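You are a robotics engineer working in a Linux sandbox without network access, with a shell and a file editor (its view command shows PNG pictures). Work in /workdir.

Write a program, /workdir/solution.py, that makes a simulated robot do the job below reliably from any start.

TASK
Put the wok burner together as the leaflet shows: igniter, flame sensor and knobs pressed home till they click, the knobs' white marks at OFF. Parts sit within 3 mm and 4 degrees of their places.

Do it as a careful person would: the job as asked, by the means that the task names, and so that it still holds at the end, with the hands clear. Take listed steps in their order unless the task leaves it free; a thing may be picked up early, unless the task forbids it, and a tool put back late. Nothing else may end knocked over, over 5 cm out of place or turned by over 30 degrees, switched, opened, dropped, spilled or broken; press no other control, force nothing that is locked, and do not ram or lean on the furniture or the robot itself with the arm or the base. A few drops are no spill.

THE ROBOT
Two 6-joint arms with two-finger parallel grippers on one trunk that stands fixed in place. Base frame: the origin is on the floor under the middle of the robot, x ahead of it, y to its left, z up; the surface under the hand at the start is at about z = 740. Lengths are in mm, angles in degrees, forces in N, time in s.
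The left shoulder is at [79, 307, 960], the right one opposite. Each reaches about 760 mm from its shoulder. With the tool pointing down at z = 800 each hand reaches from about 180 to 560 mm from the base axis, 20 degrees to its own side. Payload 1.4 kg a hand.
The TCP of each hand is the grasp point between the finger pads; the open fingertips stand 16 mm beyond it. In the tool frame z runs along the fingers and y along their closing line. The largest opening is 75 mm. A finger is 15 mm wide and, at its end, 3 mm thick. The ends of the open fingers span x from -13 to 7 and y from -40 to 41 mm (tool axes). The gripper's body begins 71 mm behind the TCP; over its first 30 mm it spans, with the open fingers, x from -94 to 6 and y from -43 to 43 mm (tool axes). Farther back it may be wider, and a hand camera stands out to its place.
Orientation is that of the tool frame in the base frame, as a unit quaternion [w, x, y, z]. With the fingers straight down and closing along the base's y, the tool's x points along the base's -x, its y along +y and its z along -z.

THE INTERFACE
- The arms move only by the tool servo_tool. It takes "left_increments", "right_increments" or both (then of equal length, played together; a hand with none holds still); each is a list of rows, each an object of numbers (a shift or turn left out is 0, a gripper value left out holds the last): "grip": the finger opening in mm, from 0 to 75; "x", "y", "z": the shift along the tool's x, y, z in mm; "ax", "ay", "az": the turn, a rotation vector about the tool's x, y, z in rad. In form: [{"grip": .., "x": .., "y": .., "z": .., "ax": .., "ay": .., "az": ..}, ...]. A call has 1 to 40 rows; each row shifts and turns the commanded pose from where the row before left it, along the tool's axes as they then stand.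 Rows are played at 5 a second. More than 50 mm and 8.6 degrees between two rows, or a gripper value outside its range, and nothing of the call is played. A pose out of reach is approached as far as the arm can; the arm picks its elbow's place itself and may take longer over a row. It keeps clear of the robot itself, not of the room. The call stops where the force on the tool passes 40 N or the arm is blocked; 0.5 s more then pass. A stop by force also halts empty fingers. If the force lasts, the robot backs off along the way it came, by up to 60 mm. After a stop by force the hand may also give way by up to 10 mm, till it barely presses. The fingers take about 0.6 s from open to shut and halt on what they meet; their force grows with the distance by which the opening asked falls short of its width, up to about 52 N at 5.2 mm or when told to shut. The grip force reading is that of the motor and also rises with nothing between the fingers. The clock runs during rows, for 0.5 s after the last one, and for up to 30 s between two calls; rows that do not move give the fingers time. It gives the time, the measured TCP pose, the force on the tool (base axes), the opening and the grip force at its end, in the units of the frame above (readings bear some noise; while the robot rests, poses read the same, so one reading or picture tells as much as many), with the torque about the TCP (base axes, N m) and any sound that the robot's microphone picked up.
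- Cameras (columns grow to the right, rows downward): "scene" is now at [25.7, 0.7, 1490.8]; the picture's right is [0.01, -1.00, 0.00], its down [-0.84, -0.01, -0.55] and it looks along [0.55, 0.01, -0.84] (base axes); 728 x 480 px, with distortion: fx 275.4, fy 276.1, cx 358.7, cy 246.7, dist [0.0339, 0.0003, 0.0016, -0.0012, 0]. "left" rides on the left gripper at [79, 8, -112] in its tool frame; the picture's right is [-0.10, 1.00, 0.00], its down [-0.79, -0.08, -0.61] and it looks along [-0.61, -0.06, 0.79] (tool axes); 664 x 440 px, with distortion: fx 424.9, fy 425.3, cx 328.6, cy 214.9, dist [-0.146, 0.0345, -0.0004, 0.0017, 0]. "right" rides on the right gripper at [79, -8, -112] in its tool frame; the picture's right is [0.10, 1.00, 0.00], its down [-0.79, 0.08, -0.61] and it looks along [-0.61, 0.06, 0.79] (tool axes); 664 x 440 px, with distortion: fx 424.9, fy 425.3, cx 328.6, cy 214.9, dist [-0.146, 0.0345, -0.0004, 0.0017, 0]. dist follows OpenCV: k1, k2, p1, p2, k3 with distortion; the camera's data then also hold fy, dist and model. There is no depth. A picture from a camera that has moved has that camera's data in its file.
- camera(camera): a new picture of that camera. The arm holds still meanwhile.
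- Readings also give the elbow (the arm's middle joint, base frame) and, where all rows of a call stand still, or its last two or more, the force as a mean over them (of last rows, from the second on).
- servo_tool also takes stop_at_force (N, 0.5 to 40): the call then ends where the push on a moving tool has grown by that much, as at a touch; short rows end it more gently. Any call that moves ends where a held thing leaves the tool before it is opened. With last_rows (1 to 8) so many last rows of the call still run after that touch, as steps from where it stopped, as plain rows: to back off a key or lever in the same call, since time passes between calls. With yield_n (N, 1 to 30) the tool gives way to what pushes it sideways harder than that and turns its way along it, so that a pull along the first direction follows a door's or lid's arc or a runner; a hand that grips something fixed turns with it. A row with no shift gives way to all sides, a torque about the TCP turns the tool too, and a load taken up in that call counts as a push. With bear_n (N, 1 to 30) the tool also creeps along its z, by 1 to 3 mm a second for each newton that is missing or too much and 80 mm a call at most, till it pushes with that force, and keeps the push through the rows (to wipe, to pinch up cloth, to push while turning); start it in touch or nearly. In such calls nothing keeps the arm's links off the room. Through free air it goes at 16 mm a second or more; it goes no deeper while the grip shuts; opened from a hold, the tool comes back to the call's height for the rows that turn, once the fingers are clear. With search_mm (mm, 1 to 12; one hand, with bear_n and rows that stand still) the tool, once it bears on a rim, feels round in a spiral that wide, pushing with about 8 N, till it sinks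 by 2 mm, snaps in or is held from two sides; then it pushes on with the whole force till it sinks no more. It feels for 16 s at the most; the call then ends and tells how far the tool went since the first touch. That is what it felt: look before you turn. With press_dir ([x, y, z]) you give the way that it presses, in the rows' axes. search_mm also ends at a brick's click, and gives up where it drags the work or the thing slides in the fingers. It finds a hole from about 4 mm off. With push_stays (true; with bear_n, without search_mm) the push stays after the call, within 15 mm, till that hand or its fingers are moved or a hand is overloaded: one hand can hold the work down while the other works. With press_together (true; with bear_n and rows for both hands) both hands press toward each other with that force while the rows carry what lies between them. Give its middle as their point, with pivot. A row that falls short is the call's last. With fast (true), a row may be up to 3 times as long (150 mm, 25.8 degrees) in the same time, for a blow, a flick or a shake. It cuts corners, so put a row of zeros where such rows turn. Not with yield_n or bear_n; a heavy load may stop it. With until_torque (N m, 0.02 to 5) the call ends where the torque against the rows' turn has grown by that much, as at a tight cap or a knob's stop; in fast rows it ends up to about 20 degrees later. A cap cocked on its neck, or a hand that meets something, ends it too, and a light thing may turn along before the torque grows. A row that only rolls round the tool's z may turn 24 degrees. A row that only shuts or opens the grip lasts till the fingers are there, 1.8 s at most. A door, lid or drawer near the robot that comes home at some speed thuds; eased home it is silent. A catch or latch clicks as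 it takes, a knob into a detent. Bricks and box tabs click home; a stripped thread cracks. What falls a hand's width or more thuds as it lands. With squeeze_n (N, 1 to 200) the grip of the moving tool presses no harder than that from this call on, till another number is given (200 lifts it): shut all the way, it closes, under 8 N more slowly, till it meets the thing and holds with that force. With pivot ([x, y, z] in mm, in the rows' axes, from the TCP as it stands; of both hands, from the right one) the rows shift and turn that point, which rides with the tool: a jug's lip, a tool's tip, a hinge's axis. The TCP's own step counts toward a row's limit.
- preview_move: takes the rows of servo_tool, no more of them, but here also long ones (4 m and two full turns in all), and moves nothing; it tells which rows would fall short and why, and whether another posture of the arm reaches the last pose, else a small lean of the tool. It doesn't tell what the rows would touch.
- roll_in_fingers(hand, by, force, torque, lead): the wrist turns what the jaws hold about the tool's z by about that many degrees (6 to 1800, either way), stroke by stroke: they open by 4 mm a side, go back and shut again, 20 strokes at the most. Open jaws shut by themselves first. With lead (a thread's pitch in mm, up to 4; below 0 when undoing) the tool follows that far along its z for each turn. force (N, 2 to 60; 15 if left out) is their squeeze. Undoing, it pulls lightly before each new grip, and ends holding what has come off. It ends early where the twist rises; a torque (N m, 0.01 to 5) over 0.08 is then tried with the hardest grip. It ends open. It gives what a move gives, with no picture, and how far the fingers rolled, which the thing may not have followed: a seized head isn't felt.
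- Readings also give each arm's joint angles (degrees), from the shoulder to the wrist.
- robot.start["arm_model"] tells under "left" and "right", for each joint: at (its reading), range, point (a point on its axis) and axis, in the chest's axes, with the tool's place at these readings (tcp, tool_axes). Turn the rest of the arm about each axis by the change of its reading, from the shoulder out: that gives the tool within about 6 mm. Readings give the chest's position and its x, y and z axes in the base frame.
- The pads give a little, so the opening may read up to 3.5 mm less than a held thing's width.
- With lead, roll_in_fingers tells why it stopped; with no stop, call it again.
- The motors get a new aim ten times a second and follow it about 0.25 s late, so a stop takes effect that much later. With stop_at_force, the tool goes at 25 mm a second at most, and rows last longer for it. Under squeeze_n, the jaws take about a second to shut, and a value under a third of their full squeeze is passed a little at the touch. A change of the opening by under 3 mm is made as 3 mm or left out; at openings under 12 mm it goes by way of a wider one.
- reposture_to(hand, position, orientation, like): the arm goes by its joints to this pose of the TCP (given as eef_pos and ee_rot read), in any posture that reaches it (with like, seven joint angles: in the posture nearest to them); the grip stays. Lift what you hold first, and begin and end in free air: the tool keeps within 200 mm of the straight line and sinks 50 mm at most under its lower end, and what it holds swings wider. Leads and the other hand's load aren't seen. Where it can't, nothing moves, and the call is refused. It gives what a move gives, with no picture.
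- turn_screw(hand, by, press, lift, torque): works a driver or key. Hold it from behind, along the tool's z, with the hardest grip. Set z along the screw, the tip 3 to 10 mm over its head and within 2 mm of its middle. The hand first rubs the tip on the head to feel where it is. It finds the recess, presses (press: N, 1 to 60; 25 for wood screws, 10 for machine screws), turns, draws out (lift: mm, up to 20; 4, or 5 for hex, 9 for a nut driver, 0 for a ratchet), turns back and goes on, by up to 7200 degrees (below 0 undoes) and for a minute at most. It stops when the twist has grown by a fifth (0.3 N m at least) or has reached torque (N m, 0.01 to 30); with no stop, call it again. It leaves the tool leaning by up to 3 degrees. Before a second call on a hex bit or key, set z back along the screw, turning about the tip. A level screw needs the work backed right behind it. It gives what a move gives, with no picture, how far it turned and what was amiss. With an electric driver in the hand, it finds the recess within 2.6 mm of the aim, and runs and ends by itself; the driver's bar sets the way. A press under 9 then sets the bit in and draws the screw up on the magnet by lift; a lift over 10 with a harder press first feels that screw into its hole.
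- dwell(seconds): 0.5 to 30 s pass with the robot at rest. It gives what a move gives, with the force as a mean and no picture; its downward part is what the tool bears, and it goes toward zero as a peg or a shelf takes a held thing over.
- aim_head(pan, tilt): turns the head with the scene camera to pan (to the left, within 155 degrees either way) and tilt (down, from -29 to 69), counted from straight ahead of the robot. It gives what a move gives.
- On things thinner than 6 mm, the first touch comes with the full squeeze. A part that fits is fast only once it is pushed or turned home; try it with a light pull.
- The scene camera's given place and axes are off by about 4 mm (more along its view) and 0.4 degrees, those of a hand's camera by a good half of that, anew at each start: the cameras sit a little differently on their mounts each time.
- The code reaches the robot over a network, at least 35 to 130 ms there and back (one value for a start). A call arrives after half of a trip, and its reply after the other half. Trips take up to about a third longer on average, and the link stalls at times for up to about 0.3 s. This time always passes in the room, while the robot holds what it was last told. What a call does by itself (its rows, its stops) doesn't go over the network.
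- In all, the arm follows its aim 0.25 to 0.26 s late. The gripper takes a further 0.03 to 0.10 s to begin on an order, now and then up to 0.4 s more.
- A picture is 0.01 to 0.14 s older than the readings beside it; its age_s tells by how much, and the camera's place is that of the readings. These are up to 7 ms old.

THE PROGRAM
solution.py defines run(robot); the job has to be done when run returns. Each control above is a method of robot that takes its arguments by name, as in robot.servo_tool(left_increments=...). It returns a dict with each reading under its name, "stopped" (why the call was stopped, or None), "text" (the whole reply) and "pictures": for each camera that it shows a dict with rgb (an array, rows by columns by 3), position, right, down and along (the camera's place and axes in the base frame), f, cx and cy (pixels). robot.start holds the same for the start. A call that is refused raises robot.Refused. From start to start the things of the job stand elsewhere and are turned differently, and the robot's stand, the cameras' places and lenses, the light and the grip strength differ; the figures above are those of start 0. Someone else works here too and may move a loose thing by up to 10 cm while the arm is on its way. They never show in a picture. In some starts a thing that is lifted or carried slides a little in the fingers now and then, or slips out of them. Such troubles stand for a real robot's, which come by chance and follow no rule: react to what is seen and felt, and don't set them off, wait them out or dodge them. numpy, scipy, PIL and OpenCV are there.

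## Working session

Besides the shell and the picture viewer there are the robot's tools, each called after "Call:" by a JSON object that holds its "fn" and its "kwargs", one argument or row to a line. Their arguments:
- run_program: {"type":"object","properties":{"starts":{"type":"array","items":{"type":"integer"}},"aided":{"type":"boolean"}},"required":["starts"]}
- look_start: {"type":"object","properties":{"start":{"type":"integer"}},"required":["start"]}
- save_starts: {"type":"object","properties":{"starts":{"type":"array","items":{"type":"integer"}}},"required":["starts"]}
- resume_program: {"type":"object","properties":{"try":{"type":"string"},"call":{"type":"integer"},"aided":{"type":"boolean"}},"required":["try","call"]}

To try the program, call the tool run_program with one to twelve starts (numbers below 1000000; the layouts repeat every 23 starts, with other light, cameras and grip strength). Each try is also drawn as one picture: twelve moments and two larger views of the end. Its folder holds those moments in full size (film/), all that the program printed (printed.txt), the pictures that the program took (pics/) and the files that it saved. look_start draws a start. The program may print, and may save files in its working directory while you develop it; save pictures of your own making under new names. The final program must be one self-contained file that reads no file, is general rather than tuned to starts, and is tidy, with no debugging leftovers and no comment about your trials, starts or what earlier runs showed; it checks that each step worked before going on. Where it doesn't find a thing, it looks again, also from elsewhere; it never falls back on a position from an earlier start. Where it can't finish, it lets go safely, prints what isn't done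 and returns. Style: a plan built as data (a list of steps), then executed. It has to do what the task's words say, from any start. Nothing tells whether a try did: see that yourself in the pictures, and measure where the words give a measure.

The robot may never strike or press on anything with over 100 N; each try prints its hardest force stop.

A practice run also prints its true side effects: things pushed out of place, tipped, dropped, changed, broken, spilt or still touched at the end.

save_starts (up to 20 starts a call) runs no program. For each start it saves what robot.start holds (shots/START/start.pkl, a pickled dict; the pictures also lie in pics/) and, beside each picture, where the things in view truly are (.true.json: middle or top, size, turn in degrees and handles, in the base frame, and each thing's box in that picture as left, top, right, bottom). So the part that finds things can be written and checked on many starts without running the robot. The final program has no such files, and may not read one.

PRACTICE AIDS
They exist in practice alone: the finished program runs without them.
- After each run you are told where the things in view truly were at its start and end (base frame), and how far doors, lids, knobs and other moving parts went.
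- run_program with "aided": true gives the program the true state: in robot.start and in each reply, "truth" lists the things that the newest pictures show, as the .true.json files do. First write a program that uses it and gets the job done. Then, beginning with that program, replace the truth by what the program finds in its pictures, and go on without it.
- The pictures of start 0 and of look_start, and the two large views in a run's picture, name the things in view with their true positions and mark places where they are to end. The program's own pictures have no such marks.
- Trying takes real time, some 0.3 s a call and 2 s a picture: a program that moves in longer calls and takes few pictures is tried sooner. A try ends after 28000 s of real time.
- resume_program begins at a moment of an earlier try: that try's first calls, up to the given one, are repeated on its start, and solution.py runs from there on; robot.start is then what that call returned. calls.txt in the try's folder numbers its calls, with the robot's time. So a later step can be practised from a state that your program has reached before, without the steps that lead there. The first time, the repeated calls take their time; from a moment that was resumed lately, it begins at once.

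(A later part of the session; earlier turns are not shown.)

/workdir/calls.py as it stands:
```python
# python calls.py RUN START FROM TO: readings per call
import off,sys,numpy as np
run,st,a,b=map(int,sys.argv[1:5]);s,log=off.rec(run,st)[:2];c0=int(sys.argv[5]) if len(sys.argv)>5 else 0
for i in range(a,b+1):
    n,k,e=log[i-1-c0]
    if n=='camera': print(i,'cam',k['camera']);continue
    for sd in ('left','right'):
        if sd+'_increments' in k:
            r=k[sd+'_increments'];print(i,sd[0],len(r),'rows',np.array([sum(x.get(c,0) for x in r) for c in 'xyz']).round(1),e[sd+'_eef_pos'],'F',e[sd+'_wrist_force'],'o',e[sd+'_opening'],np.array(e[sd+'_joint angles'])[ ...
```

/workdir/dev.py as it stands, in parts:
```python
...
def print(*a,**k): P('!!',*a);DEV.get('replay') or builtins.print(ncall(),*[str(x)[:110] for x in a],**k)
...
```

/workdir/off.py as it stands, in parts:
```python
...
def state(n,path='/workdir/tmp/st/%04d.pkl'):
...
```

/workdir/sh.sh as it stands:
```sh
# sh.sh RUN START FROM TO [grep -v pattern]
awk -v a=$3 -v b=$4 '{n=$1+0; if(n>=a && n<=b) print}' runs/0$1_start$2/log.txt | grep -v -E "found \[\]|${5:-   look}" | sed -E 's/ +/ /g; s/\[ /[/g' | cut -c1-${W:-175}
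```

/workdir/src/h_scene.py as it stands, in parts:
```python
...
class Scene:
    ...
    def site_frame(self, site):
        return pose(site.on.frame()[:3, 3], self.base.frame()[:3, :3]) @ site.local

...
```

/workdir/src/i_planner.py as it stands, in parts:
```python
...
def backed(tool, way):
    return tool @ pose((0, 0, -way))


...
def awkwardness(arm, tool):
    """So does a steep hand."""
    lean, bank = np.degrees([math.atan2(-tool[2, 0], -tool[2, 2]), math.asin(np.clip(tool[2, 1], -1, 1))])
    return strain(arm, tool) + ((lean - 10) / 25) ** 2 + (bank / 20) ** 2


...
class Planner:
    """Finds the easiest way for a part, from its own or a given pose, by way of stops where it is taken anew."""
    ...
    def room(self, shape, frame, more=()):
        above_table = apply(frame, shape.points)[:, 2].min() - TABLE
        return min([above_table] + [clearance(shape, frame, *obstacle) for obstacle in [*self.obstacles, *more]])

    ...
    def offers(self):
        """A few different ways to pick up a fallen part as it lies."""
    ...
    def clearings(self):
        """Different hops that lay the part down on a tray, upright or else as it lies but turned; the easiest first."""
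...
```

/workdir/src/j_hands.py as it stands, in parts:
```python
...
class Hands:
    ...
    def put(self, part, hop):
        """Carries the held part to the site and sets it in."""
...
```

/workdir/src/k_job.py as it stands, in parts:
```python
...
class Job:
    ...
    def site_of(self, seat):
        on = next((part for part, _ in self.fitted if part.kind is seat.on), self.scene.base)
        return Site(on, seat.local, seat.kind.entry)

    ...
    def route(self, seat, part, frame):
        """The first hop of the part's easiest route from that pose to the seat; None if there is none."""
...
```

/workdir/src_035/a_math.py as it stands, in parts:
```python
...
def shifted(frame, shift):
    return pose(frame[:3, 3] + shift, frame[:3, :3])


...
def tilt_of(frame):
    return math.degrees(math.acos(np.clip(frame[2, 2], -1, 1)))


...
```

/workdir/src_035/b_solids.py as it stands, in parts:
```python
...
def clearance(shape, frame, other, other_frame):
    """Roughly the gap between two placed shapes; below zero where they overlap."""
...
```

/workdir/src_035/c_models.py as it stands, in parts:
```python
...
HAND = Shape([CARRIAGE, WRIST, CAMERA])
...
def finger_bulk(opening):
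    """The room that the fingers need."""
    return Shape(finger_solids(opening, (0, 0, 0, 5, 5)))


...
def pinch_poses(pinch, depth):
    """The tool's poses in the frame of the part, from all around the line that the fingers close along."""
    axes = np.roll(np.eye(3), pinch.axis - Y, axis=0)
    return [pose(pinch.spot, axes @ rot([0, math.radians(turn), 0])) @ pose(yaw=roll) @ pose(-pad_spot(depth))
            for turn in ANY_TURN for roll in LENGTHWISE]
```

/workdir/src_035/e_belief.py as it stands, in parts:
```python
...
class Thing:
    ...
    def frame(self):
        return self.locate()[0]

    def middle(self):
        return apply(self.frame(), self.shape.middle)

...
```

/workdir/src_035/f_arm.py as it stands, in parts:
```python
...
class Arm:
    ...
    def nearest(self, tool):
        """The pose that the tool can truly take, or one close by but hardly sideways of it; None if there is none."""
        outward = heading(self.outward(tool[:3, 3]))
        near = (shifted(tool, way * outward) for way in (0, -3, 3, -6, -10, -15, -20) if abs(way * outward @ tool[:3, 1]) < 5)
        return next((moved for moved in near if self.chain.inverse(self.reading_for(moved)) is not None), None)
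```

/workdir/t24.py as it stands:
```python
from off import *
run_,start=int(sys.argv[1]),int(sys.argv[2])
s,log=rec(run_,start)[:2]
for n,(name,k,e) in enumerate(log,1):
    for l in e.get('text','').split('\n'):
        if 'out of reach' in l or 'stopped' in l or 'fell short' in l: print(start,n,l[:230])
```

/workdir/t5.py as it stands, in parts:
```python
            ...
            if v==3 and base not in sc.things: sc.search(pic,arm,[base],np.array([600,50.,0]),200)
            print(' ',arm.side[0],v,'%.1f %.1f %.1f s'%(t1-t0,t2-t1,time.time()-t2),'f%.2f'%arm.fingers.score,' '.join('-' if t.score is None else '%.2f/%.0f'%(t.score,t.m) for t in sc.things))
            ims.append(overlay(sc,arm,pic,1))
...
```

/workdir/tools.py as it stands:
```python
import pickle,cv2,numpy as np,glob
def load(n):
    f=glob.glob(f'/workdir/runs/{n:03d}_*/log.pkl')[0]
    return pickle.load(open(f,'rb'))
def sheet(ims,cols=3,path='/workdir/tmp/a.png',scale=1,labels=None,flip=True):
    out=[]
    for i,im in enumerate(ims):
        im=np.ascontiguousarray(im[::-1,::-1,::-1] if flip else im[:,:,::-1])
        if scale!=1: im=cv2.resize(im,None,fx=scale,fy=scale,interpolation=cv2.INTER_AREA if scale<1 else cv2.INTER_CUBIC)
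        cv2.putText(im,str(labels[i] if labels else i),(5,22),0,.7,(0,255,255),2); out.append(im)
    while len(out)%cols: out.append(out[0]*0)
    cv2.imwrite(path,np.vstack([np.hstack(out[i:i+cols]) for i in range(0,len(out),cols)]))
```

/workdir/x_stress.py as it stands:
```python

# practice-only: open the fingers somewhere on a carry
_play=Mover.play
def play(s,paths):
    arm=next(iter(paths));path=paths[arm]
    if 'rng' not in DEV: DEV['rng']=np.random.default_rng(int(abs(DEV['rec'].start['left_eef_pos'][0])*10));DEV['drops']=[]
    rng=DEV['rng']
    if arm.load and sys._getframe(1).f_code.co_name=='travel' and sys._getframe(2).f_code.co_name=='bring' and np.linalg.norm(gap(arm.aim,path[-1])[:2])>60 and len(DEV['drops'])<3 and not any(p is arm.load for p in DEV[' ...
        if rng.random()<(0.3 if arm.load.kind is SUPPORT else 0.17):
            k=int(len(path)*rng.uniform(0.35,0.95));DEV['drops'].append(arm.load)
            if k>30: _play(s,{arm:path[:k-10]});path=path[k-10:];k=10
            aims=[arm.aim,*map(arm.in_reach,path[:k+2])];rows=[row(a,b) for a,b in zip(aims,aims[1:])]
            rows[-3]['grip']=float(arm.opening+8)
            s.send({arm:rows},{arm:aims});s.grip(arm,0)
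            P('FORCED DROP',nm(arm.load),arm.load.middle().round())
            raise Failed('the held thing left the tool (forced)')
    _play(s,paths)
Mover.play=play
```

```bash
cd /workdir; W=170 bash sh.sh 37 128 484 582 "look" | grep -v "  look" | head -50; python t24.py 37 128 | cut -c1-330 | head -12
```

```text
485 904 FORCED DROP knoob [319. -59. 909.]
486 904 released [1.3 2.1 79.7] tilt 0.4 yaw 0.1 TRUE [341 -80 830] y-115 t94
486 904 !! Trying to fit the knob: the held thing left the tool (forced).
493 923 MADE OUT knob [319. -48. 830.] 0.79 [348.9 -82.2 828.3] tilt 94.3 yaw -116.0 [([341.0, -80.0, 830.0], -115.0, 94)]
493 923 DRAG knoob [335. -77. 829.] left Pinch(width=49, spot=(3, 0, 26), axis=1) tilt 58 [[-0.67, 0.32, 0.67], [-0.12, 0.85, -0.52], [-0.73, -0.42, -0.53]]
495 959 reach_round l lag [-2.8 0.6 0. ] F [-0.5 1. -0.2] [284.6 383.4 997.1] TRUE [341 -80 830] y-115 t94
497 966 draw_nearer l lag [-3.5 -0.2 -10.8] F [0.6 -0.4 1.2] [312.6 -46.3 867.4] TRUE [341 -80 830] y-115 t94
498 969 !! Trying to fit the knob: a move was cut short.
506 990 MADE OUT knob [352. -75. 833.] 0.84 [348.7 -82.1 828.5] tilt 94.7 yaw -116.5 [([392.0, -58.0, 843.0], -134.0, 0), ([341.0, -80.0, 830.0], -115.0, 94)]
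506 990 DRAG knoob [334. -76. 830.] left Pinch(width=49, spot=(-3, 0, 26), axis=1) tilt 60 [[-0.63, 0.25, 0.73], [-0.19, 0.87, -0.46], [-0.75, -0.43, -0.5]]
508 1026 reach_round l lag [-2.4 -0.5 -9.9] F [0.4 -0.9 -0.1] [283.8 384.7 1006.9] TRUE [341 -80 830] y-115 t94
510 1033 draw_nearer l lag [-3.3 -0.2 -18.2] F [1.1 0.8 1.4] [310.2 -46.3 877. ] TRUE [341 -80 830] y-115 t94
511 1035 !! Trying to fit the knob: a move was cut short.
519 1056 MADE OUT knob [352. -75. 833.] 0.84 [348.7 -82.1 828.4] tilt 94.6 yaw -116.4 [([392.0, -58.0, 843.0], -134.0, 0), ([341.0, -80.0, 830.0], -115.0, 94)]
519 1056 DRAG knoob [335. -76. 830.] left Pinch(width=49, spot=(-3, 0, 26), axis=1) tilt 60 [[-0.63, 0.25, 0.73], [-0.19, 0.87, -0.46], [-0.75, -0.43, -0.5]]
521 1092 reach_round l lag [0.5 -0.5 0.6] F [-0.7 -0.1 -0.2] [281.2 384.2 996.4] TRUE [341 -80 830] y-115 t94
523 1099 draw_nearer l lag [0.4 0.8 -11.4] F [0.2 -0.9 0.7] [306.1 -47.5 877.6] TRUE [341 -80 830] y-115 t94
524 1102 !! Trying to fit the knob: a move was cut short.
532 1122 MADE OUT knob [352. -75. 833.] 0.86 [348.7 -82.3 829. ] tilt 94.3 yaw -115.9 [([392.0, -58.0, 843.0], -134.0, 0), ([341.0, -80.0, 830.0], -115.0, 94)]
532 1122 DRAG knoob [334. -77. 830.] left Pinch(width=49, spot=(-3, 0, 26), axis=1) tilt 60 [[-0.63, 0.25, 0.73], [-0.19, 0.87, -0.46], [-0.75, -0.43, -0.5]]
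534 1158 reach_round l lag [0.9 -0.2 -9.8] F [0.1 -0.4 -1.1] [280.9 383.6 1006.8] TRUE [341 -80 830] y-115 t94
536 1166 draw_nearer l lag [0.3 1. -18. ] F [0.8 -0.1 0.7] [306.6 -47.6 877.4] TRUE [341 -80 830] y-115 t94
537 1168 !! Trying to fit the knob: a move was cut short.
545 1188 MADE OUT knob [352. -75. 833.] 0.84 [348.8 -82.1 828.6] tilt 94.6 yaw -116.4 [([392.0, -58.0, 843.0], -134.0, 0), ([341.0, -80.0, 830.0], -115.0, 94)]
545 1188 DRAG knoob [335. -77. 830.] left Pinch(width=49, spot=(-3, 0, 26), axis=1) tilt 60 [[-0.63, 0.25, 0.73], [-0.19, 0.87, -0.46], [-0.75, -0.43, -0.5]]
547 1224 reach_round l lag [1.6 -0.7 2.6] F [-0.4 -1.1 -0.7] [280.2 384. 994.4] TRUE [341 -80 830] y-115 t94
549 1232 draw_nearer l lag [-0.1 -2. -10.2] F [0.5 0.6 0.4] [307.1 -44.6 876.6] TRUE [341 -80 830] y-115 t94
550 1234 !! Trying to fit the knob: a move was cut short.
552 1242 SLIDE [426.8 -2.3 740.6] tilt 0.1 yaw -89.7 to [603. 4.6 739.8] tilt 0.1 yaw -89.4
556 1251 steer err [0.2 -1.8 2.2 -0.3 -0.4 -0.3] lag [1.7 -2.9 -8.6]
560 1255 steer err [-0.2 0.6 0.3 0.1 0. 0.2] lag [1.6 -1.7 -8.4]
565 1265 steer err [-1.8 -0.2 0.4 -0.3 0.3 0. ] lag [-3.8 0.2 -4. ]
580 1281 !! Trying to put the base back: the hand is held up.
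128 496 left hand out of reach, approached as far as the arm can: row 32 (row 32: the arm would meet the robot's body; short by 7.0 mm and 0.0 degrees)
128 509 left hand out of reach, approached as far as the arm can: row 32 (row 32: the arm would meet the robot's body; short by 8.0 mm and 0.0 degrees)
128 522 left hand out of reach, approached as far as the arm can: row 31 (row 31: the arm would meet the robot's body; short by 10.0 mm and 0.0 degrees)
128 535 left hand out of reach, approached as far as the arm can: row 32 (row 32: the arm would meet the robot's body; short by 7.0 mm and 0.0 degrees)
128 548 left hand out of reach, approached as far as the arm can: row 31 (row 31: the arm would meet the robot's body; short by 10.0 mm and 0.0 degrees)
```

```bash
cd /workdir && cat src/f_arm.py
```

```text
# ---------------------------------------------------------------- the arms

JOINTS = [0, 1, 3, 4, 5, 6]
STIFFNESS = np.array([80, 80, 80, 10, 10, 10.0]) * 1000
DRIFT, SWIVEL_PLAY = sigmas(1.0, 0.25), math.radians(0.11)
MOST_INWARD, LEAST_BENT = np.radians([67, 18])


def angle_about(axis, start, end):
    start, end = start - axis * (axis @ start), end - axis * (axis @ end)
    return math.atan2(np.linalg.det([axis, start, end]), start @ end)


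class Chain:
    """Kinematics: a swivel, three parallel hinges, and two wrist joints whose axes meet."""

    def __init__(self, model, chest):
        self.at, self.limits = np.radians(model["at"])[JOINTS], np.radians(model["range"])[JOINTS]
        self.points = np.array(model["point"])[JOINTS] + chest
        self.axes = unit(np.array(model["axis"])[JOINTS])
        self.tool = pose(model["tcp"] + chest, Rotation.from_matrix(np.transpose(model["tool_axes"])).as_matrix())
        self.wrist = self.points[4] + self.axes[4] * (self.axes[4] @ (self.points[5] - self.points[4]))
        self.limits += np.radians([3, -3])
        self.limits[0, 1], self.limits[2, 0] = MOST_INWARD, LEAST_BENT

    def forward(self, joints):
        """The tool's pose, and each joint's place and axis."""
        frame, points, axes = np.eye(4), [], []
        for point, axis, turn in zip(self.points, self.axes, joints - self.at):
            points.append(apply(frame, point))
            axes.append(frame[:3, :3] @ axis)
            turning = rot(axis * turn)
            frame = frame @ pose(point - turning @ point, turning)
        return frame @ self.tool, np.array(points), np.array(axes)

    def jacobian(self, joints):
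        tool, points, axes = self.forward(joints)
        return np.c_[np.cross(axes, tool[:3, 3] - points), axes].T

    def weight(self, joints):
        """Roughly the torque in N m that the arm's own weight puts on each joint."""
        tool, points, axes = self.forward(joints)
        centres = [points[0], points[1:3].mean(0), points[2:4].mean(0), *points[3:5], apply(tool, (-44, 0, -100))]
        moments = np.cross(np.array(centres) - points[:, None], -UP) * np.array([0, 13, 10, 4, 4, 8])[:, None]
        return np.triu(np.einsum("ij,ikj->ik", axes, moments)).sum(1) / 1000

    def angles(self, tool):
        """The joint angles for a pose, whatever their limits; the arm stretches towards one that is too far."""
        (swivel, hinge, _, _, side, roll), (foot, shoulder, elbow, knuckle) = self.axes, self.points[:4]
        motion, turns = tool @ inv(self.tool), np.zeros(6)
        wrist = apply(motion, self.wrist) - foot
        turns[0] = angle_about(swivel, self.wrist - foot, wrist)
        back = rot(-swivel * turns[0])
        rest = back @ motion[:3, :3]
        turns[4] = math.acos(np.clip(hinge @ rest @ roll, -1, 1)) * np.sign(angle_about(side, hinge, roll))
        turns[4] -= angle_about(side, hinge, roll)
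        bent = rot(side * turns[4])
        pitch = angle_about(hinge, bent @ roll, rest @ roll)
        turns[5] = angle_about(roll, side, (rot(hinge * pitch) @ bent).T @ rest @ side)
        reach = foot + back @ wrist + rot(hinge * pitch) @ (knuckle - self.wrist) - shoulder
        upper, lower = elbow - shoulder, knuckle - elbow
        cosine = (reach @ reach - upper @ upper - lower @ lower) / (2 * math.sqrt((upper @ upper) * (lower @ lower)))
        turns[2] = math.acos(np.clip(cosine, -1, 1)) - angle_about(hinge, upper, lower)
        turns[1] = angle_about(hinge, upper + rot(hinge * turns[2]) @ lower, reach)
        turns[3] = pitch - turns[1] - turns[2]
        return (self.at + turns + math.pi) % (2 * math.pi) - math.pi

    def inverse(self, tool):
        """The joint angles for a pose, or None where it is out of reach."""
        joints = self.angles(tool)
        return joints if ((joints > self.limits[:, 0]) & (joints < self.limits[:, 1])).all() else None


class Arm:
    """One arm: its readings, the pose that it was last told (`aim`), and where its tool truly is."""

    def __init__(self, robot, belief, side):
        self.belief, self.side, self.load = belief, side, None
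        self.chain = Chain(robot.start["arm_model"][side], np.array(robot.start["chest position"]))
        self.offsets = belief.reserve(np.radians(np.full(6, 1.3)))
        self.sag = belief.reserve(np.radians([0, 0.12, 0.15, 0.5, 0.5, 0]))
        self.drift = belief.reserve(DRIFT)
        self.joints, self.swivel = self.chain.at, 0.0
        self.note(robot.start)
        self.aim = self.reading
        shot = robot.start["pictures"][side]
        axes = Rotation.from_matrix(np.c_[shot["right"], shot["down"], shot["along"]]).as_matrix()
        self.camera, self.fingers = Thing(belief, None), Thing(belief, None)
        self.camera.put(self, inv(self.reading) @ pose(shot["position"], axes), sigmas(2.0, 0.25))
        self.fingers.put(self, np.eye(4), np.zeros(6))

    def note(self, reply):
        turn = Rotation.from_quat(np.roll(reply[self.side + "_ee_rot"], -1))
        self.reading = pose(reply[self.side + "_eef_pos"], turn.as_matrix())
        self.opening = max(reply[self.side + "_opening"], 0.0)
        before, self.joints = self.joints, np.radians(reply[self.side + "_joint angles"])[JOINTS]
        self.belief.fade(self.drift, math.exp(-np.linalg.norm(self.joints - before) / 0.5), DRIFT)
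        motor = math.radians(self.outward(apply(self.reading @ inv(self.chain.tool), self.chain.wrist)))
        self.swivel = np.clip(self.swivel, motor - SWIVEL_PLAY, motor + SWIVEL_PLAY)
        self.slack = np.r_[(self.swivel - motor) * self.chain.axes[0, 2], np.zeros(5)]
        self.bends = self.chain.jacobian(self.joints), self.chain.weight(self.joints)

    def error(self, joints, weight):
        """The motion that takes the tool from where it is read to where it is, at these joint angles."""
        bent = joints + self.slack + self.belief.mean[self.offsets] + self.belief.mean[self.sag] * weight
        return self.chain.forward(bent)[0] @ inv(self.chain.forward(joints)[0])

    def locate(self):
        jacobian, weight = self.bends
        slopes = np.zeros((6, len(self.belief.mean)))
        slopes[:, self.offsets], slopes[:, self.sag], slopes[:, self.drift] = jacobian, jacobian * weight, np.eye(6)
        return nudged(self.error(self.joints, weight) @ self.reading, self.belief.mean[self.drift]), slopes

    def frame(self):
        return self.locate()[0]

    def reading_for(self, tool):
        """What the readings will be when the tool is truly at this pose."""
        joints = self.chain.angles(tool)
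        return inv(self.error(joints, self.chain.weight(joints))) @ tool

    def leaning(self, reading, force):
        """The aim that makes the soft joints push with this force while the tool stays at that reading."""
        joints = self.chain.angles(reading)
        bent = joints + self.chain.jacobian(joints)[:3].T @ force / STIFFNESS
        return self.chain.forward(bent)[0] @ inv(self.chain.forward(joints)[0]) @ reading

    def outward(self, place):
        """The heading from the arm's foot to a place."""
        away = place - self.chain.points[0]
        return math.degrees(math.atan2(away[1], away[0]))

    def in_reach(self, reading):
        """The pose, moved towards or away from the arm's foot, or else turned a little, till it is in reach."""
        outward = heading(self.outward(reading[:3, 3]))
        turns = [0 * UP] + [size * axis for size in (0.1, 0.25) for axis in (np.cross(outward, UP), UP, -UP)]
        for turn, way in itertools.product(turns, sorted(range(-300, 300, 2), key=abs)):
            moved = nudged(reading, np.r_[way * outward, turn])
            if self.chain.inverse(moved) is not None:
                return moved
        raise Failed("a pose is out of reach")

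    def nearest(self, tool):
        """The pose that the tool can truly take, or one close by but hardly sideways of it; None if there is none."""
        outward = heading(self.outward(tool[:3, 3]))
        near = (shifted(tool, way * outward) for way in (0, -3, 3, -6, -10, -15, -20) if abs(way * outward @ tool[:3, 1]) < 5)
        return next((moved for moved in near if self.chain.inverse(self.reading_for(moved)) is not None), None)
```

```bash
cd /workdir && ls runs/037_start128/*.pkl | tr '\n' ' '; cat > t28.py <<'E'
from off import *
import collections
job=state(int(sys.argv[3]),f'/workdir/runs/0{sys.argv[1]}_start{sys.argv[2]}/job_%04d.pkl')
sc=job.scene
part=[p for p in sc.parts if p.was_taken and all(p is not d for d,_ in job.fitted)][0]
print(part.frame(), part in sc.things)
if len(sys.argv)>4: part.put(sc.belief,shifted(part.frame(),np.array(eval(sys.argv[4]))-part.middle()),np.zeros(6))
pl=Planner(sc,part);frame,shape=part.frame(),part.shape
holds=[(pinch,depth,spin@hold) for pinch in part.kind.pinches for depth in (3,8) for hold in pinch_poses(pinch,depth) for spin in pl.spins if (frame@spin@hold)[2,2]<-0.5]
st=collections.Counter()
for arm in sc.mover.arms:
  for pinch,depth,hold in holds:
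    tool=frame@hold;key=(arm.side,tuple(pinch))
    if awkwardness(arm,tool)==math.inf: st[key,'reach']+=1;continue
    if not clearance(finger_bulk(pinch.width+8),hold,shape,np.eye(4))>0: st[key,'self']+=1;continue
    ways=[arm.nearest(backed(tool,w)) for w in (0,20,65)]
    if any(w is None for w in ways): st[key,'ways']+=1;continue
    p=[(shape,frame)]
    hr,fr=(min(pl.room(s,w,p) for w in ways) for s in (HAND,finger_bulk(pinch.width+16)))
    if hr>-3 and fr>-3: print(key,depth,'%.1f %.1f'%(hr,fr),'awk %.1f'%awkwardness(arm,tool))
    else: st[key,'room']+=1
for k,v in st.items(): print(k,v)
of=pl.offers();print([(o.arm.side,tuple(o.grip),round(o.cost,1)) for o in of])
seat=max((s for s in job.free_seats if s.kind is part.kind),key=lambda s:sc.site_frame(job.site_of(s))[:2,3]@[2,1])
for h,f in pl.clearings(): print(h.arm.side,h.grip,tilt_of(f).__round__(),f[:3,3].round(),job.route(seat,part,f) is not None)
E
python t28.py 37 128 499 "(348.9,-82.2,828.3)" 2>&1 | cut -c1-200 | head -60
```

```text
runs/037_start128/job_0071.pkl runs/037_start128/job_0102.pkl runs/037_start128/job_0130.pkl runs/037_start128/job_0159.pkl runs/037_start128/job_0184.pkl runs/037_start128/job_0205.pkl runs/037_start128/job_0233.pkl runs/037_start128/job_0260.pkl runs/037_start128/job_0299.pkl runs/037_start128/job_0330.pkl runs/037_start128/job_0391.pkl runs/037_start128/job_0419.pkl runs/037_start128/job_0446.pkl runs/037_start128/job_0487.pkl runs/037_start128/job_0500.pkl runs/037_start128/job_0513.pkl runs/037_start128/job_0526.pkl runs/037_start128/job_0539.pkl runs/037_start128/job_0552.pkl runs/037_start128/job_0584.pkl runs/037_start128/rec.pkl Traceback (most recent call last):
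  File "/workdir/t28.py", line 3, in <module>
    job=state(int(sys.argv[3]),f'/workdir/runs/0{sys.argv[1]}_start{sys.argv[2]}/job_%04d.pkl')
  File "/workdir/off.py", line 43, in state
    o=U(io.BytesIO(zlib.decompress(open(path%n,'rb').read()))).load()
                                   ~~~~^^^^^^^^^^^^^
FileNotFoundError: [Errno 2] No such file or directory: '/workdir/runs/037_start128/job_0499.pkl'
```

```bash
cd /workdir && python t28.py 37 128 500 "(348.9,-82.2,828.3)" 2>&1 | cut -c1-200 | head -60
```

```text
[[ -0.31   0.21   0.93 334.76]
 [ -0.64   0.68  -0.37 -76.59]
 [ -0.71  -0.7   -0.07 829.47]
 [  0.     0.     0.     1.  ]] False
('right', (13, (0, 0, 22), 0)) 3 28.2 -2.1 awk 5.9
('right', (30, (0, 0, 15), 2)) 3 25.1 -2.3 awk 2.2
(('left', (42, (0, 0, 6), 0)), 'reach') 24
(('left', (42, (0, 0, 6), 1)), 'room') 8
(('left', (42, (0, 0, 6), 1)), 'reach') 14
(('left', (42, (0, 0, 6), 1)), 'ways') 2
(('left', (13, (0, 0, 22), 0)), 'reach') 24
(('left', (30, (0, 0, 15), 2)), 'room') 16
(('left', (30, (0, 0, 15), 2)), 'reach') 15
(('left', (30, (0, 0, 15), 2)), 'ways') 1
(('right', (42, (0, 0, 6), 0)), 'reach') 6
(('right', (42, (0, 0, 6), 0)), 'room') 16
(('right', (42, (0, 0, 6), 0)), 'ways') 2
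(('right', (42, (0, 0, 6), 1)), 'ways') 4
(('right', (42, (0, 0, 6), 1)), 'reach') 20
(('right', (13, (0, 0, 22), 0)), 'reach') 6
(('right', (13, (0, 0, 22), 0)), 'self') 15
(('right', (13, (0, 0, 22), 0)), 'room') 2
(('right', (30, (0, 0, 15), 2)), 'reach') 22
(('right', (30, (0, 0, 15), 2)), 'ways') 2
(('right', (30, (0, 0, 15), 2)), 'room') 7
[]
```

```bash
cd /workdir && f(){ W=${4:-150} bash sh.sh 37 $1 $2 $3 "look" | grep -E "DROP|MADE|TAKE|HAND|!!|released|DRAG|held" | sed -E 's/MADE OUT//; s/Trying to fit the//' ; }; echo 127; f 127 720 960; echo 132; f 132 94 200; echo 130;  f 130 835 870
```

```text
127
723 1636 held: opening 13.2 vs plan [-0. 0.3 0.6] tilt 0.4 yaw -0.8
726 1645 FORCED DROP knoob [320. 59. 893.]
727 1646 released [6.6 -3.9 60. ] tilt 0.4 yaw -0.3 TRUE [320 6 825] y70 t128
727 1646 !!  knob: the held thing left the tool (forced).
734 1666  knob [318. 67. 832.] 0.69 [309.9 15.1 823.8] tilt 143.2 yaw 95.1 []
734 1666 TAKE knoob [313. 24. 836.] left w 42 lean 150 stop [8. -81. 229.] cost 8
743 1711 held: opening 41.4 vs plan [-0.7 -0.2 0.1] tilt 0.6 yaw 0.2
743 1711 HANDOVER to right lean 30 at [349.7 0.1 970.5] tilt 82.2 yaw -143.3 cost 29
769 1752 released [1.7 -1.1 -3.1] tilt 2.3 yaw -1.6 TRUE [364 -18 970] y-92 t75
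791 1787 released [1.3 1.8 -2.3] tilt 0.7 yaw 0.9 TRUE [322 8 825] y69 t128
791 1787 !!  knob: the fingers did not close on it squarely.
793 1794 TAKE knoob [315. 26. 837.] right w 42 lean 135 stop [8. -1. 279.] cost 9
802 1827 held: opening 41.4 vs plan [0.7 -1.1 -2.6] tilt 1.6 yaw -1.1
802 1827 HANDOVER to left lean 0 at [429.7 0. 1019.6] tilt 90.0 yaw 22.5 cost 34
821 1863 released [-4.1 -5.8 -3. ] tilt 1.4 yaw -2.4 TRUE [429 -1 1023] y33 t91
839 1896 released [-2.4 -1.2 -2.3] tilt 1.9 yaw 0.9 TRUE [320 11 825] y63 t128
839 1896 !!  knob: the fingers did not close on it squarely.
841 1904 TAKE knoob [314. 27. 841.] left w 42 lean 150 stop [8. -80. 229.] cost 11
850 1938 held: opening 40.3 vs plan [0.8 -0.2 1.8] tilt 0.5 yaw -0.1
850 1938 HANDOVER to right lean 30 at [349.6 0. 970.5] tilt 82.2 yaw -143.3 cost 33
870 1975 released [1.3 0.8 -1.7] tilt 1.1 yaw -1.7 TRUE [365 -21 970] y-114 t76
886 2005 released [0.2 0.1 -0.7] tilt 0.5 yaw 0.4 TRUE [320 12 825] y65 t128
886 2005 !!  knob: the fingers did not close on it squarely.
888 2012 TAKE knoob [314. 30. 838.] right w 42 lean 105 stop [8. 0. 233.] cost 15
904 2050 held: opening 40.1 vs plan [0.6 -0.7 2.4] tilt 1.1 yaw -1.0
904 2050 HANDOVER to left lean 15 at [430.2 -0.2 973.6] tilt 75.5 yaw 33.7 cost 38
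923 2090 released [-3.7 4.7 2.3] tilt 9.9 yaw 2.1 TRUE [424 1 976] y48 t72
939 2123 released [-2.2 -0.8 -0.5] tilt 2.3 yaw 2.4 TRUE [471 106 825] y-49 t0
946 2136  knob [453. 126. 832.] 0.88 [458.9 117.6 825.8] tilt 0.3 yaw -46.7 [([471.0, 106.0, 825.0], -49.0, 0)]
946 2136 TAKE knoob [459. 118. 811.] left w 13 lean 10 last [-55. -110. 74.] cost 10
957 2179 held: opening 13.0 vs plan [0.1 0.7 1.2] tilt 0.7 yaw 0.0
132
 95 255 FORCED DROP igner [458. 164. 894.]
 96 256 released [0. -1.9 62.8] tilt 0.3 yaw 104.9 TRUE [502 122 816] y-75 t90
 96 256 !!  igniter: the held thing left the tool (forced).
104 278  igniter [446. 161. 836.] 0.92 [494.7 115.6 819.6] tilt 85.2 yaw 50.0 []
104 278 !!  igniter: no hand can take it.
111 322  igniter [493. 115. 823.] 0.90 [496. 115.4 818.6] tilt 90.8 yaw 114.7 [([502.0, 122.0, 816.0], -75.0, 90)]
111 322 TAKE igner [476. 110. 819.] left w 12 lean 90 stop [92. -82. 214.] cost 6
124 354 held: opening 10.6 vs plan [1.1 4.7 0.1] tilt 0.1 yaw 1.0
124 354 HANDOVER to right lean 45 at [350.1 0.1 954.4] tilt 22.7 yaw -67.2 cost 28
141 390 released [5.5 -4.4 -18.3] tilt 15.4 yaw 1.5 TRUE [356 -7 971] y-72 t21
162 448 released [3.1 30.9 -23.7] tilt 13.2 yaw 0.6 TRUE [470 149 816] y-78 t90
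162 448 !!  igniter: the hand is held up.
164 455 TAKE igner [445. 136. 820.] right w 12 lean 120 stop [92. -82. 193.] cost 7
182 480 held: opening 10.3 vs plan [-0.6 -3.4 -4.5] tilt 1.3 yaw -1.1
182 480 HANDOVER to left lean 0 at [349.5 -0.4 933.9] tilt 60.0 yaw 118.2 cost 21
130
847 1983 held: opening 13.2 vs plan [-0.2 -0.4 0.4] tilt 0.1 yaw -0.3
864 2011 released [-0.1 0.2 1.6] tilt 0.2 yaw 1.4 TRUE [326 -52 830] y-88 t0
864 2011 !!  knob: a move was cut short.
866 2018 TAKE knoob [324. -54. 817.] left w 13 lean 10 last [55. -110. 74.] cost 8
```

```bash
cd /workdir && W=130 bash sh.sh 37 131 305 800 "look" | grep -E "DROP|MADE|TAKE|HAND|!!|DRAG" | sed -E 's/MADE OUT pan support//; s/Trying to fit the//' | awk 'NR<=16 || /TAKE|HAND|!!|DROP/'; python t24.py 37 130 | cut -c1-250
```

```text
309 584 FORCED DROP panrt [525. 111. 943.]
310 585 !!  pan support: the held thing left the tool (forced).
317 606  [516. 103. 855.] 0.93 [518.9 90.6 842.2] tilt 0.6 yaw 35.9 [([521.0, 76.0, 843.0], 34.0, 0)]
317 606 TAKE panrt [537. 104. 809.] left w 12 lean 20 last [-74. 104. 70.] cost 8
362 691 TAKE panrt [466. -207. 744.] right w 12 lean 15 stop [108. 30. 70.] cost 17
392 742 TAKE panrt [464. -47. 810.] left w 12 lean 35 last [74. 104. 70.] cost 8
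426 801 TAKE panrt [545. -325. 744.] right w 12 lean 15 stop [74. -44. 70.] cost 16
441 836 FORCED DROP panrt [406. 0. 945.]
442 836 !!  pan support: the held thing left the tool (forced).
449 855  [416. 10. 859.] 0.63 [435.9 -23.8 820.7] tilt 77.7 yaw -170.3 []
455 899  [480. 10. 859.] 0.32 [438.3 -33. 849.6] tilt 112.0 yaw 176.8 [([466.0, 50.0, 834.0], -130.0, 0), ([46
462 948  [448. 66. 859.] 0.48 [405.5 32.6 860.9] tilt 124.0 yaw -152.3 [([465.0, 50.0, 828.0], -119.0, 0), ([4
468 990  [384. 66. 859.] 0.51 [411.8 34. 858.2] tilt 124.8 yaw -177.1 []
475 1036  [352. 10. 859.] 0.62 [388.2 -28.4 843.1] tilt 89.2 yaw -5.5 []
481 1077  [384. -45. 859.] 0.52 [384.6 -43.2 850.6] tilt 142.6 yaw -80.3 []
487 1118  [448. -45. 859.] 0.64 [435.4 -24.4 822.3] tilt 78.8 yaw -170.9 [([435.0, -36.0, 821.0], -173.0, 78),
766 3020 TAKE panrt [418. -60. 819.] right w 30 lean 105 stop [61. -81. 170.] cost 5
781 3075 HANDOVER to left lean 15 at [350.6 0.3 911. ] tilt 50.9 yaw 170.5 cost 16
130 187 left hand out of reach, approached as far as the arm can: row 11 (row 11: the arm would meet the robot's body; short by 9.0 mm and 4.0 degrees)
130 858 right hand out of reach, approached as far as the arm can: row 8 (row 8: the arm would meet the robot's body; short by 5.0 mm and 1.0 degrees)
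130 859 right hand out of reach, approached as far as the arm can: row 1 (row 1: the arm would meet the robot's body; short by 4.0 mm and 0.0 degrees)
```

```bash
cd /workdir && W=170 bash sh.sh 37 127 743 770 "xxx" | cut -c1-150; python calls.py 37 127 762 768 | cut -c1-200
```

```text
743 1711 look l f0.88 base0.84 outwn0.74 knoob0.83
743 1711 held: opening 41.4 vs plan [-0.7 -0.2 0.1] tilt 0.6 yaw 0.2
743 1711 HANDOVER to right lean 30 at [349.7 0.1 970.5] tilt 82.2 yaw -143.3 cost 29
746 1720 look l f0.88 tray0.75 panrt0.93 panrt0.90 knoob0.83
746 1720 load [0.2 -0.1 2.2] open 41.4 sc 0.16 off [-0.3 1. -0.3] tilt 1.9 yaw -0.1 wt 84 TRUE [366 -21 972] y-76 t67
750 1730 look r f0.83 tray0.91 base0.89 outwn0.72 outng0.72 burdy0.81 panrt0.96 panrt0.94 panrt0.80 knoob0.36
753 1735 steer err [1.1 -1.2 0.6 0.2 -0. -0.2] lag [4.6 1.7 1.4]
754 1735 look r f0.75 tray0.85 base0.84 outwn0.70 outng0.65 burdy0.76 panrt0.95 panrt0.96 panrt0.42 knoob0.21
763 1744 steer err [-0.3 -0.3 0.2 -0.2 0.2 0. ] lag [-0.3 2.6 -8.4]
769 1752 look r f0.84 tray0.91 base0.87 innap0.39 outwn0.76 outng0.74 burdy0.80 innwn0.46 igner0.54 flaor0.66 panrt0.94 panrt0.97 panrt0.66 knoob0.42
769 1752 released [1.7 -1.1 -3.1] tilt 2.3 yaw -1.6 TRUE [364 -18 970] y-92 t75
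762 r 1 rows [ 0.3 -0.6 -0.2] [364.9, -34.3, 976.2] F [1.0, -0.7, 2.4] o 29.2 [ 17.  14. 129. -17.  30.  75.]  
763 r 1 rows [ 0.3 -0.5 -0.2] [364.5, -34.4, 975.6] F [1.2, -0.5, 2.3] o 29.2 [ 17.  14. 130. -18.  30.  75.]  
764 r 1 rows [0 0 0] [363.2, -34.1, 976.3] F [1.2, -0.9, 0.3] o 17.2 [ 17.  14. 130. -19.  30.  72.]  
765 r 2 rows [ 2.9  7.4 -5. ] [362.4, -36.3, 977.1] F [1.3, 2.2, -4.4] o 15.3 [ 17.  13. 131. -22.  29.  69.]  
766 r 1 rows [0 0 0] [360.0, -35.9, 975.9] F [0.3, 0.3, -0.4] o 29.4 [ 17.  13. 131. -20.  29.  71.]  
767 r 6 rows [  2.6  -1.6 -22. ] [354.5, -55.6, 980.7] F [1.1, 0.5, 0.2] o 29.4 [ 14.  10. 132. -15.  27.  67.]  
768 r 14 rows [  -0.   -0. -130.] [334.5, -180.1, 1016.0] F [-1.7, 1.2, -0.4] o 29.4 [ -9.  11. 114.  59.  16.   7.]  
```

```bash
cd /workdir && timeout 560 python rp.py 37 127 728 770 2>&1 | grep -v look | cut -c1-100 | tail -3; ls tmp/ov | tr '\n' ' '; cat ov.py
```

```text
753 1735    steer err [ 1.1 -1.2  0.6  0.2 -0.  -0.2] lag [4.6 1.7 1.4]
763 1744    steer err [-0.3 -0.3  0.2 -0.2  0.2  0. ] lag [-0.3  2.6 -8.4]
769 1752   released [ 1.7 -1.1 -3.1] tilt 2.3 yaw -1.6 TRUE [364 -18 970] y-92 t75
0730.png 0732.png 0734.png 0737.png 0739.png 0743.png 0746.png 0750.png 0754.png 0769.png # python ov.py COLS SCALE [crop x0,y0,x1,y1] calls...
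import sys,cv2,numpy as np
from tools import sheet
cols,scale=int(sys.argv[1]),float(sys.argv[2]);a=sys.argv[3:];crop=None
if ',' in a[0]: crop=list(map(int,a.pop(0).split(',')))
ims=[cv2.imread(f'/workdir/tmp/ov/{int(n):04d}.png')[:,:,::-1] for n in a]
if crop: ims=[i[crop[1]:crop[3],crop[0]:crop[2]] for i in ims]
sheet(ims,cols,flip=False,scale=scale,labels=a)
```

```bash
cd /workdir && python ov.py 4 0.9 420,250,920,750 732 746 750 754
```

```text
(no output)
```

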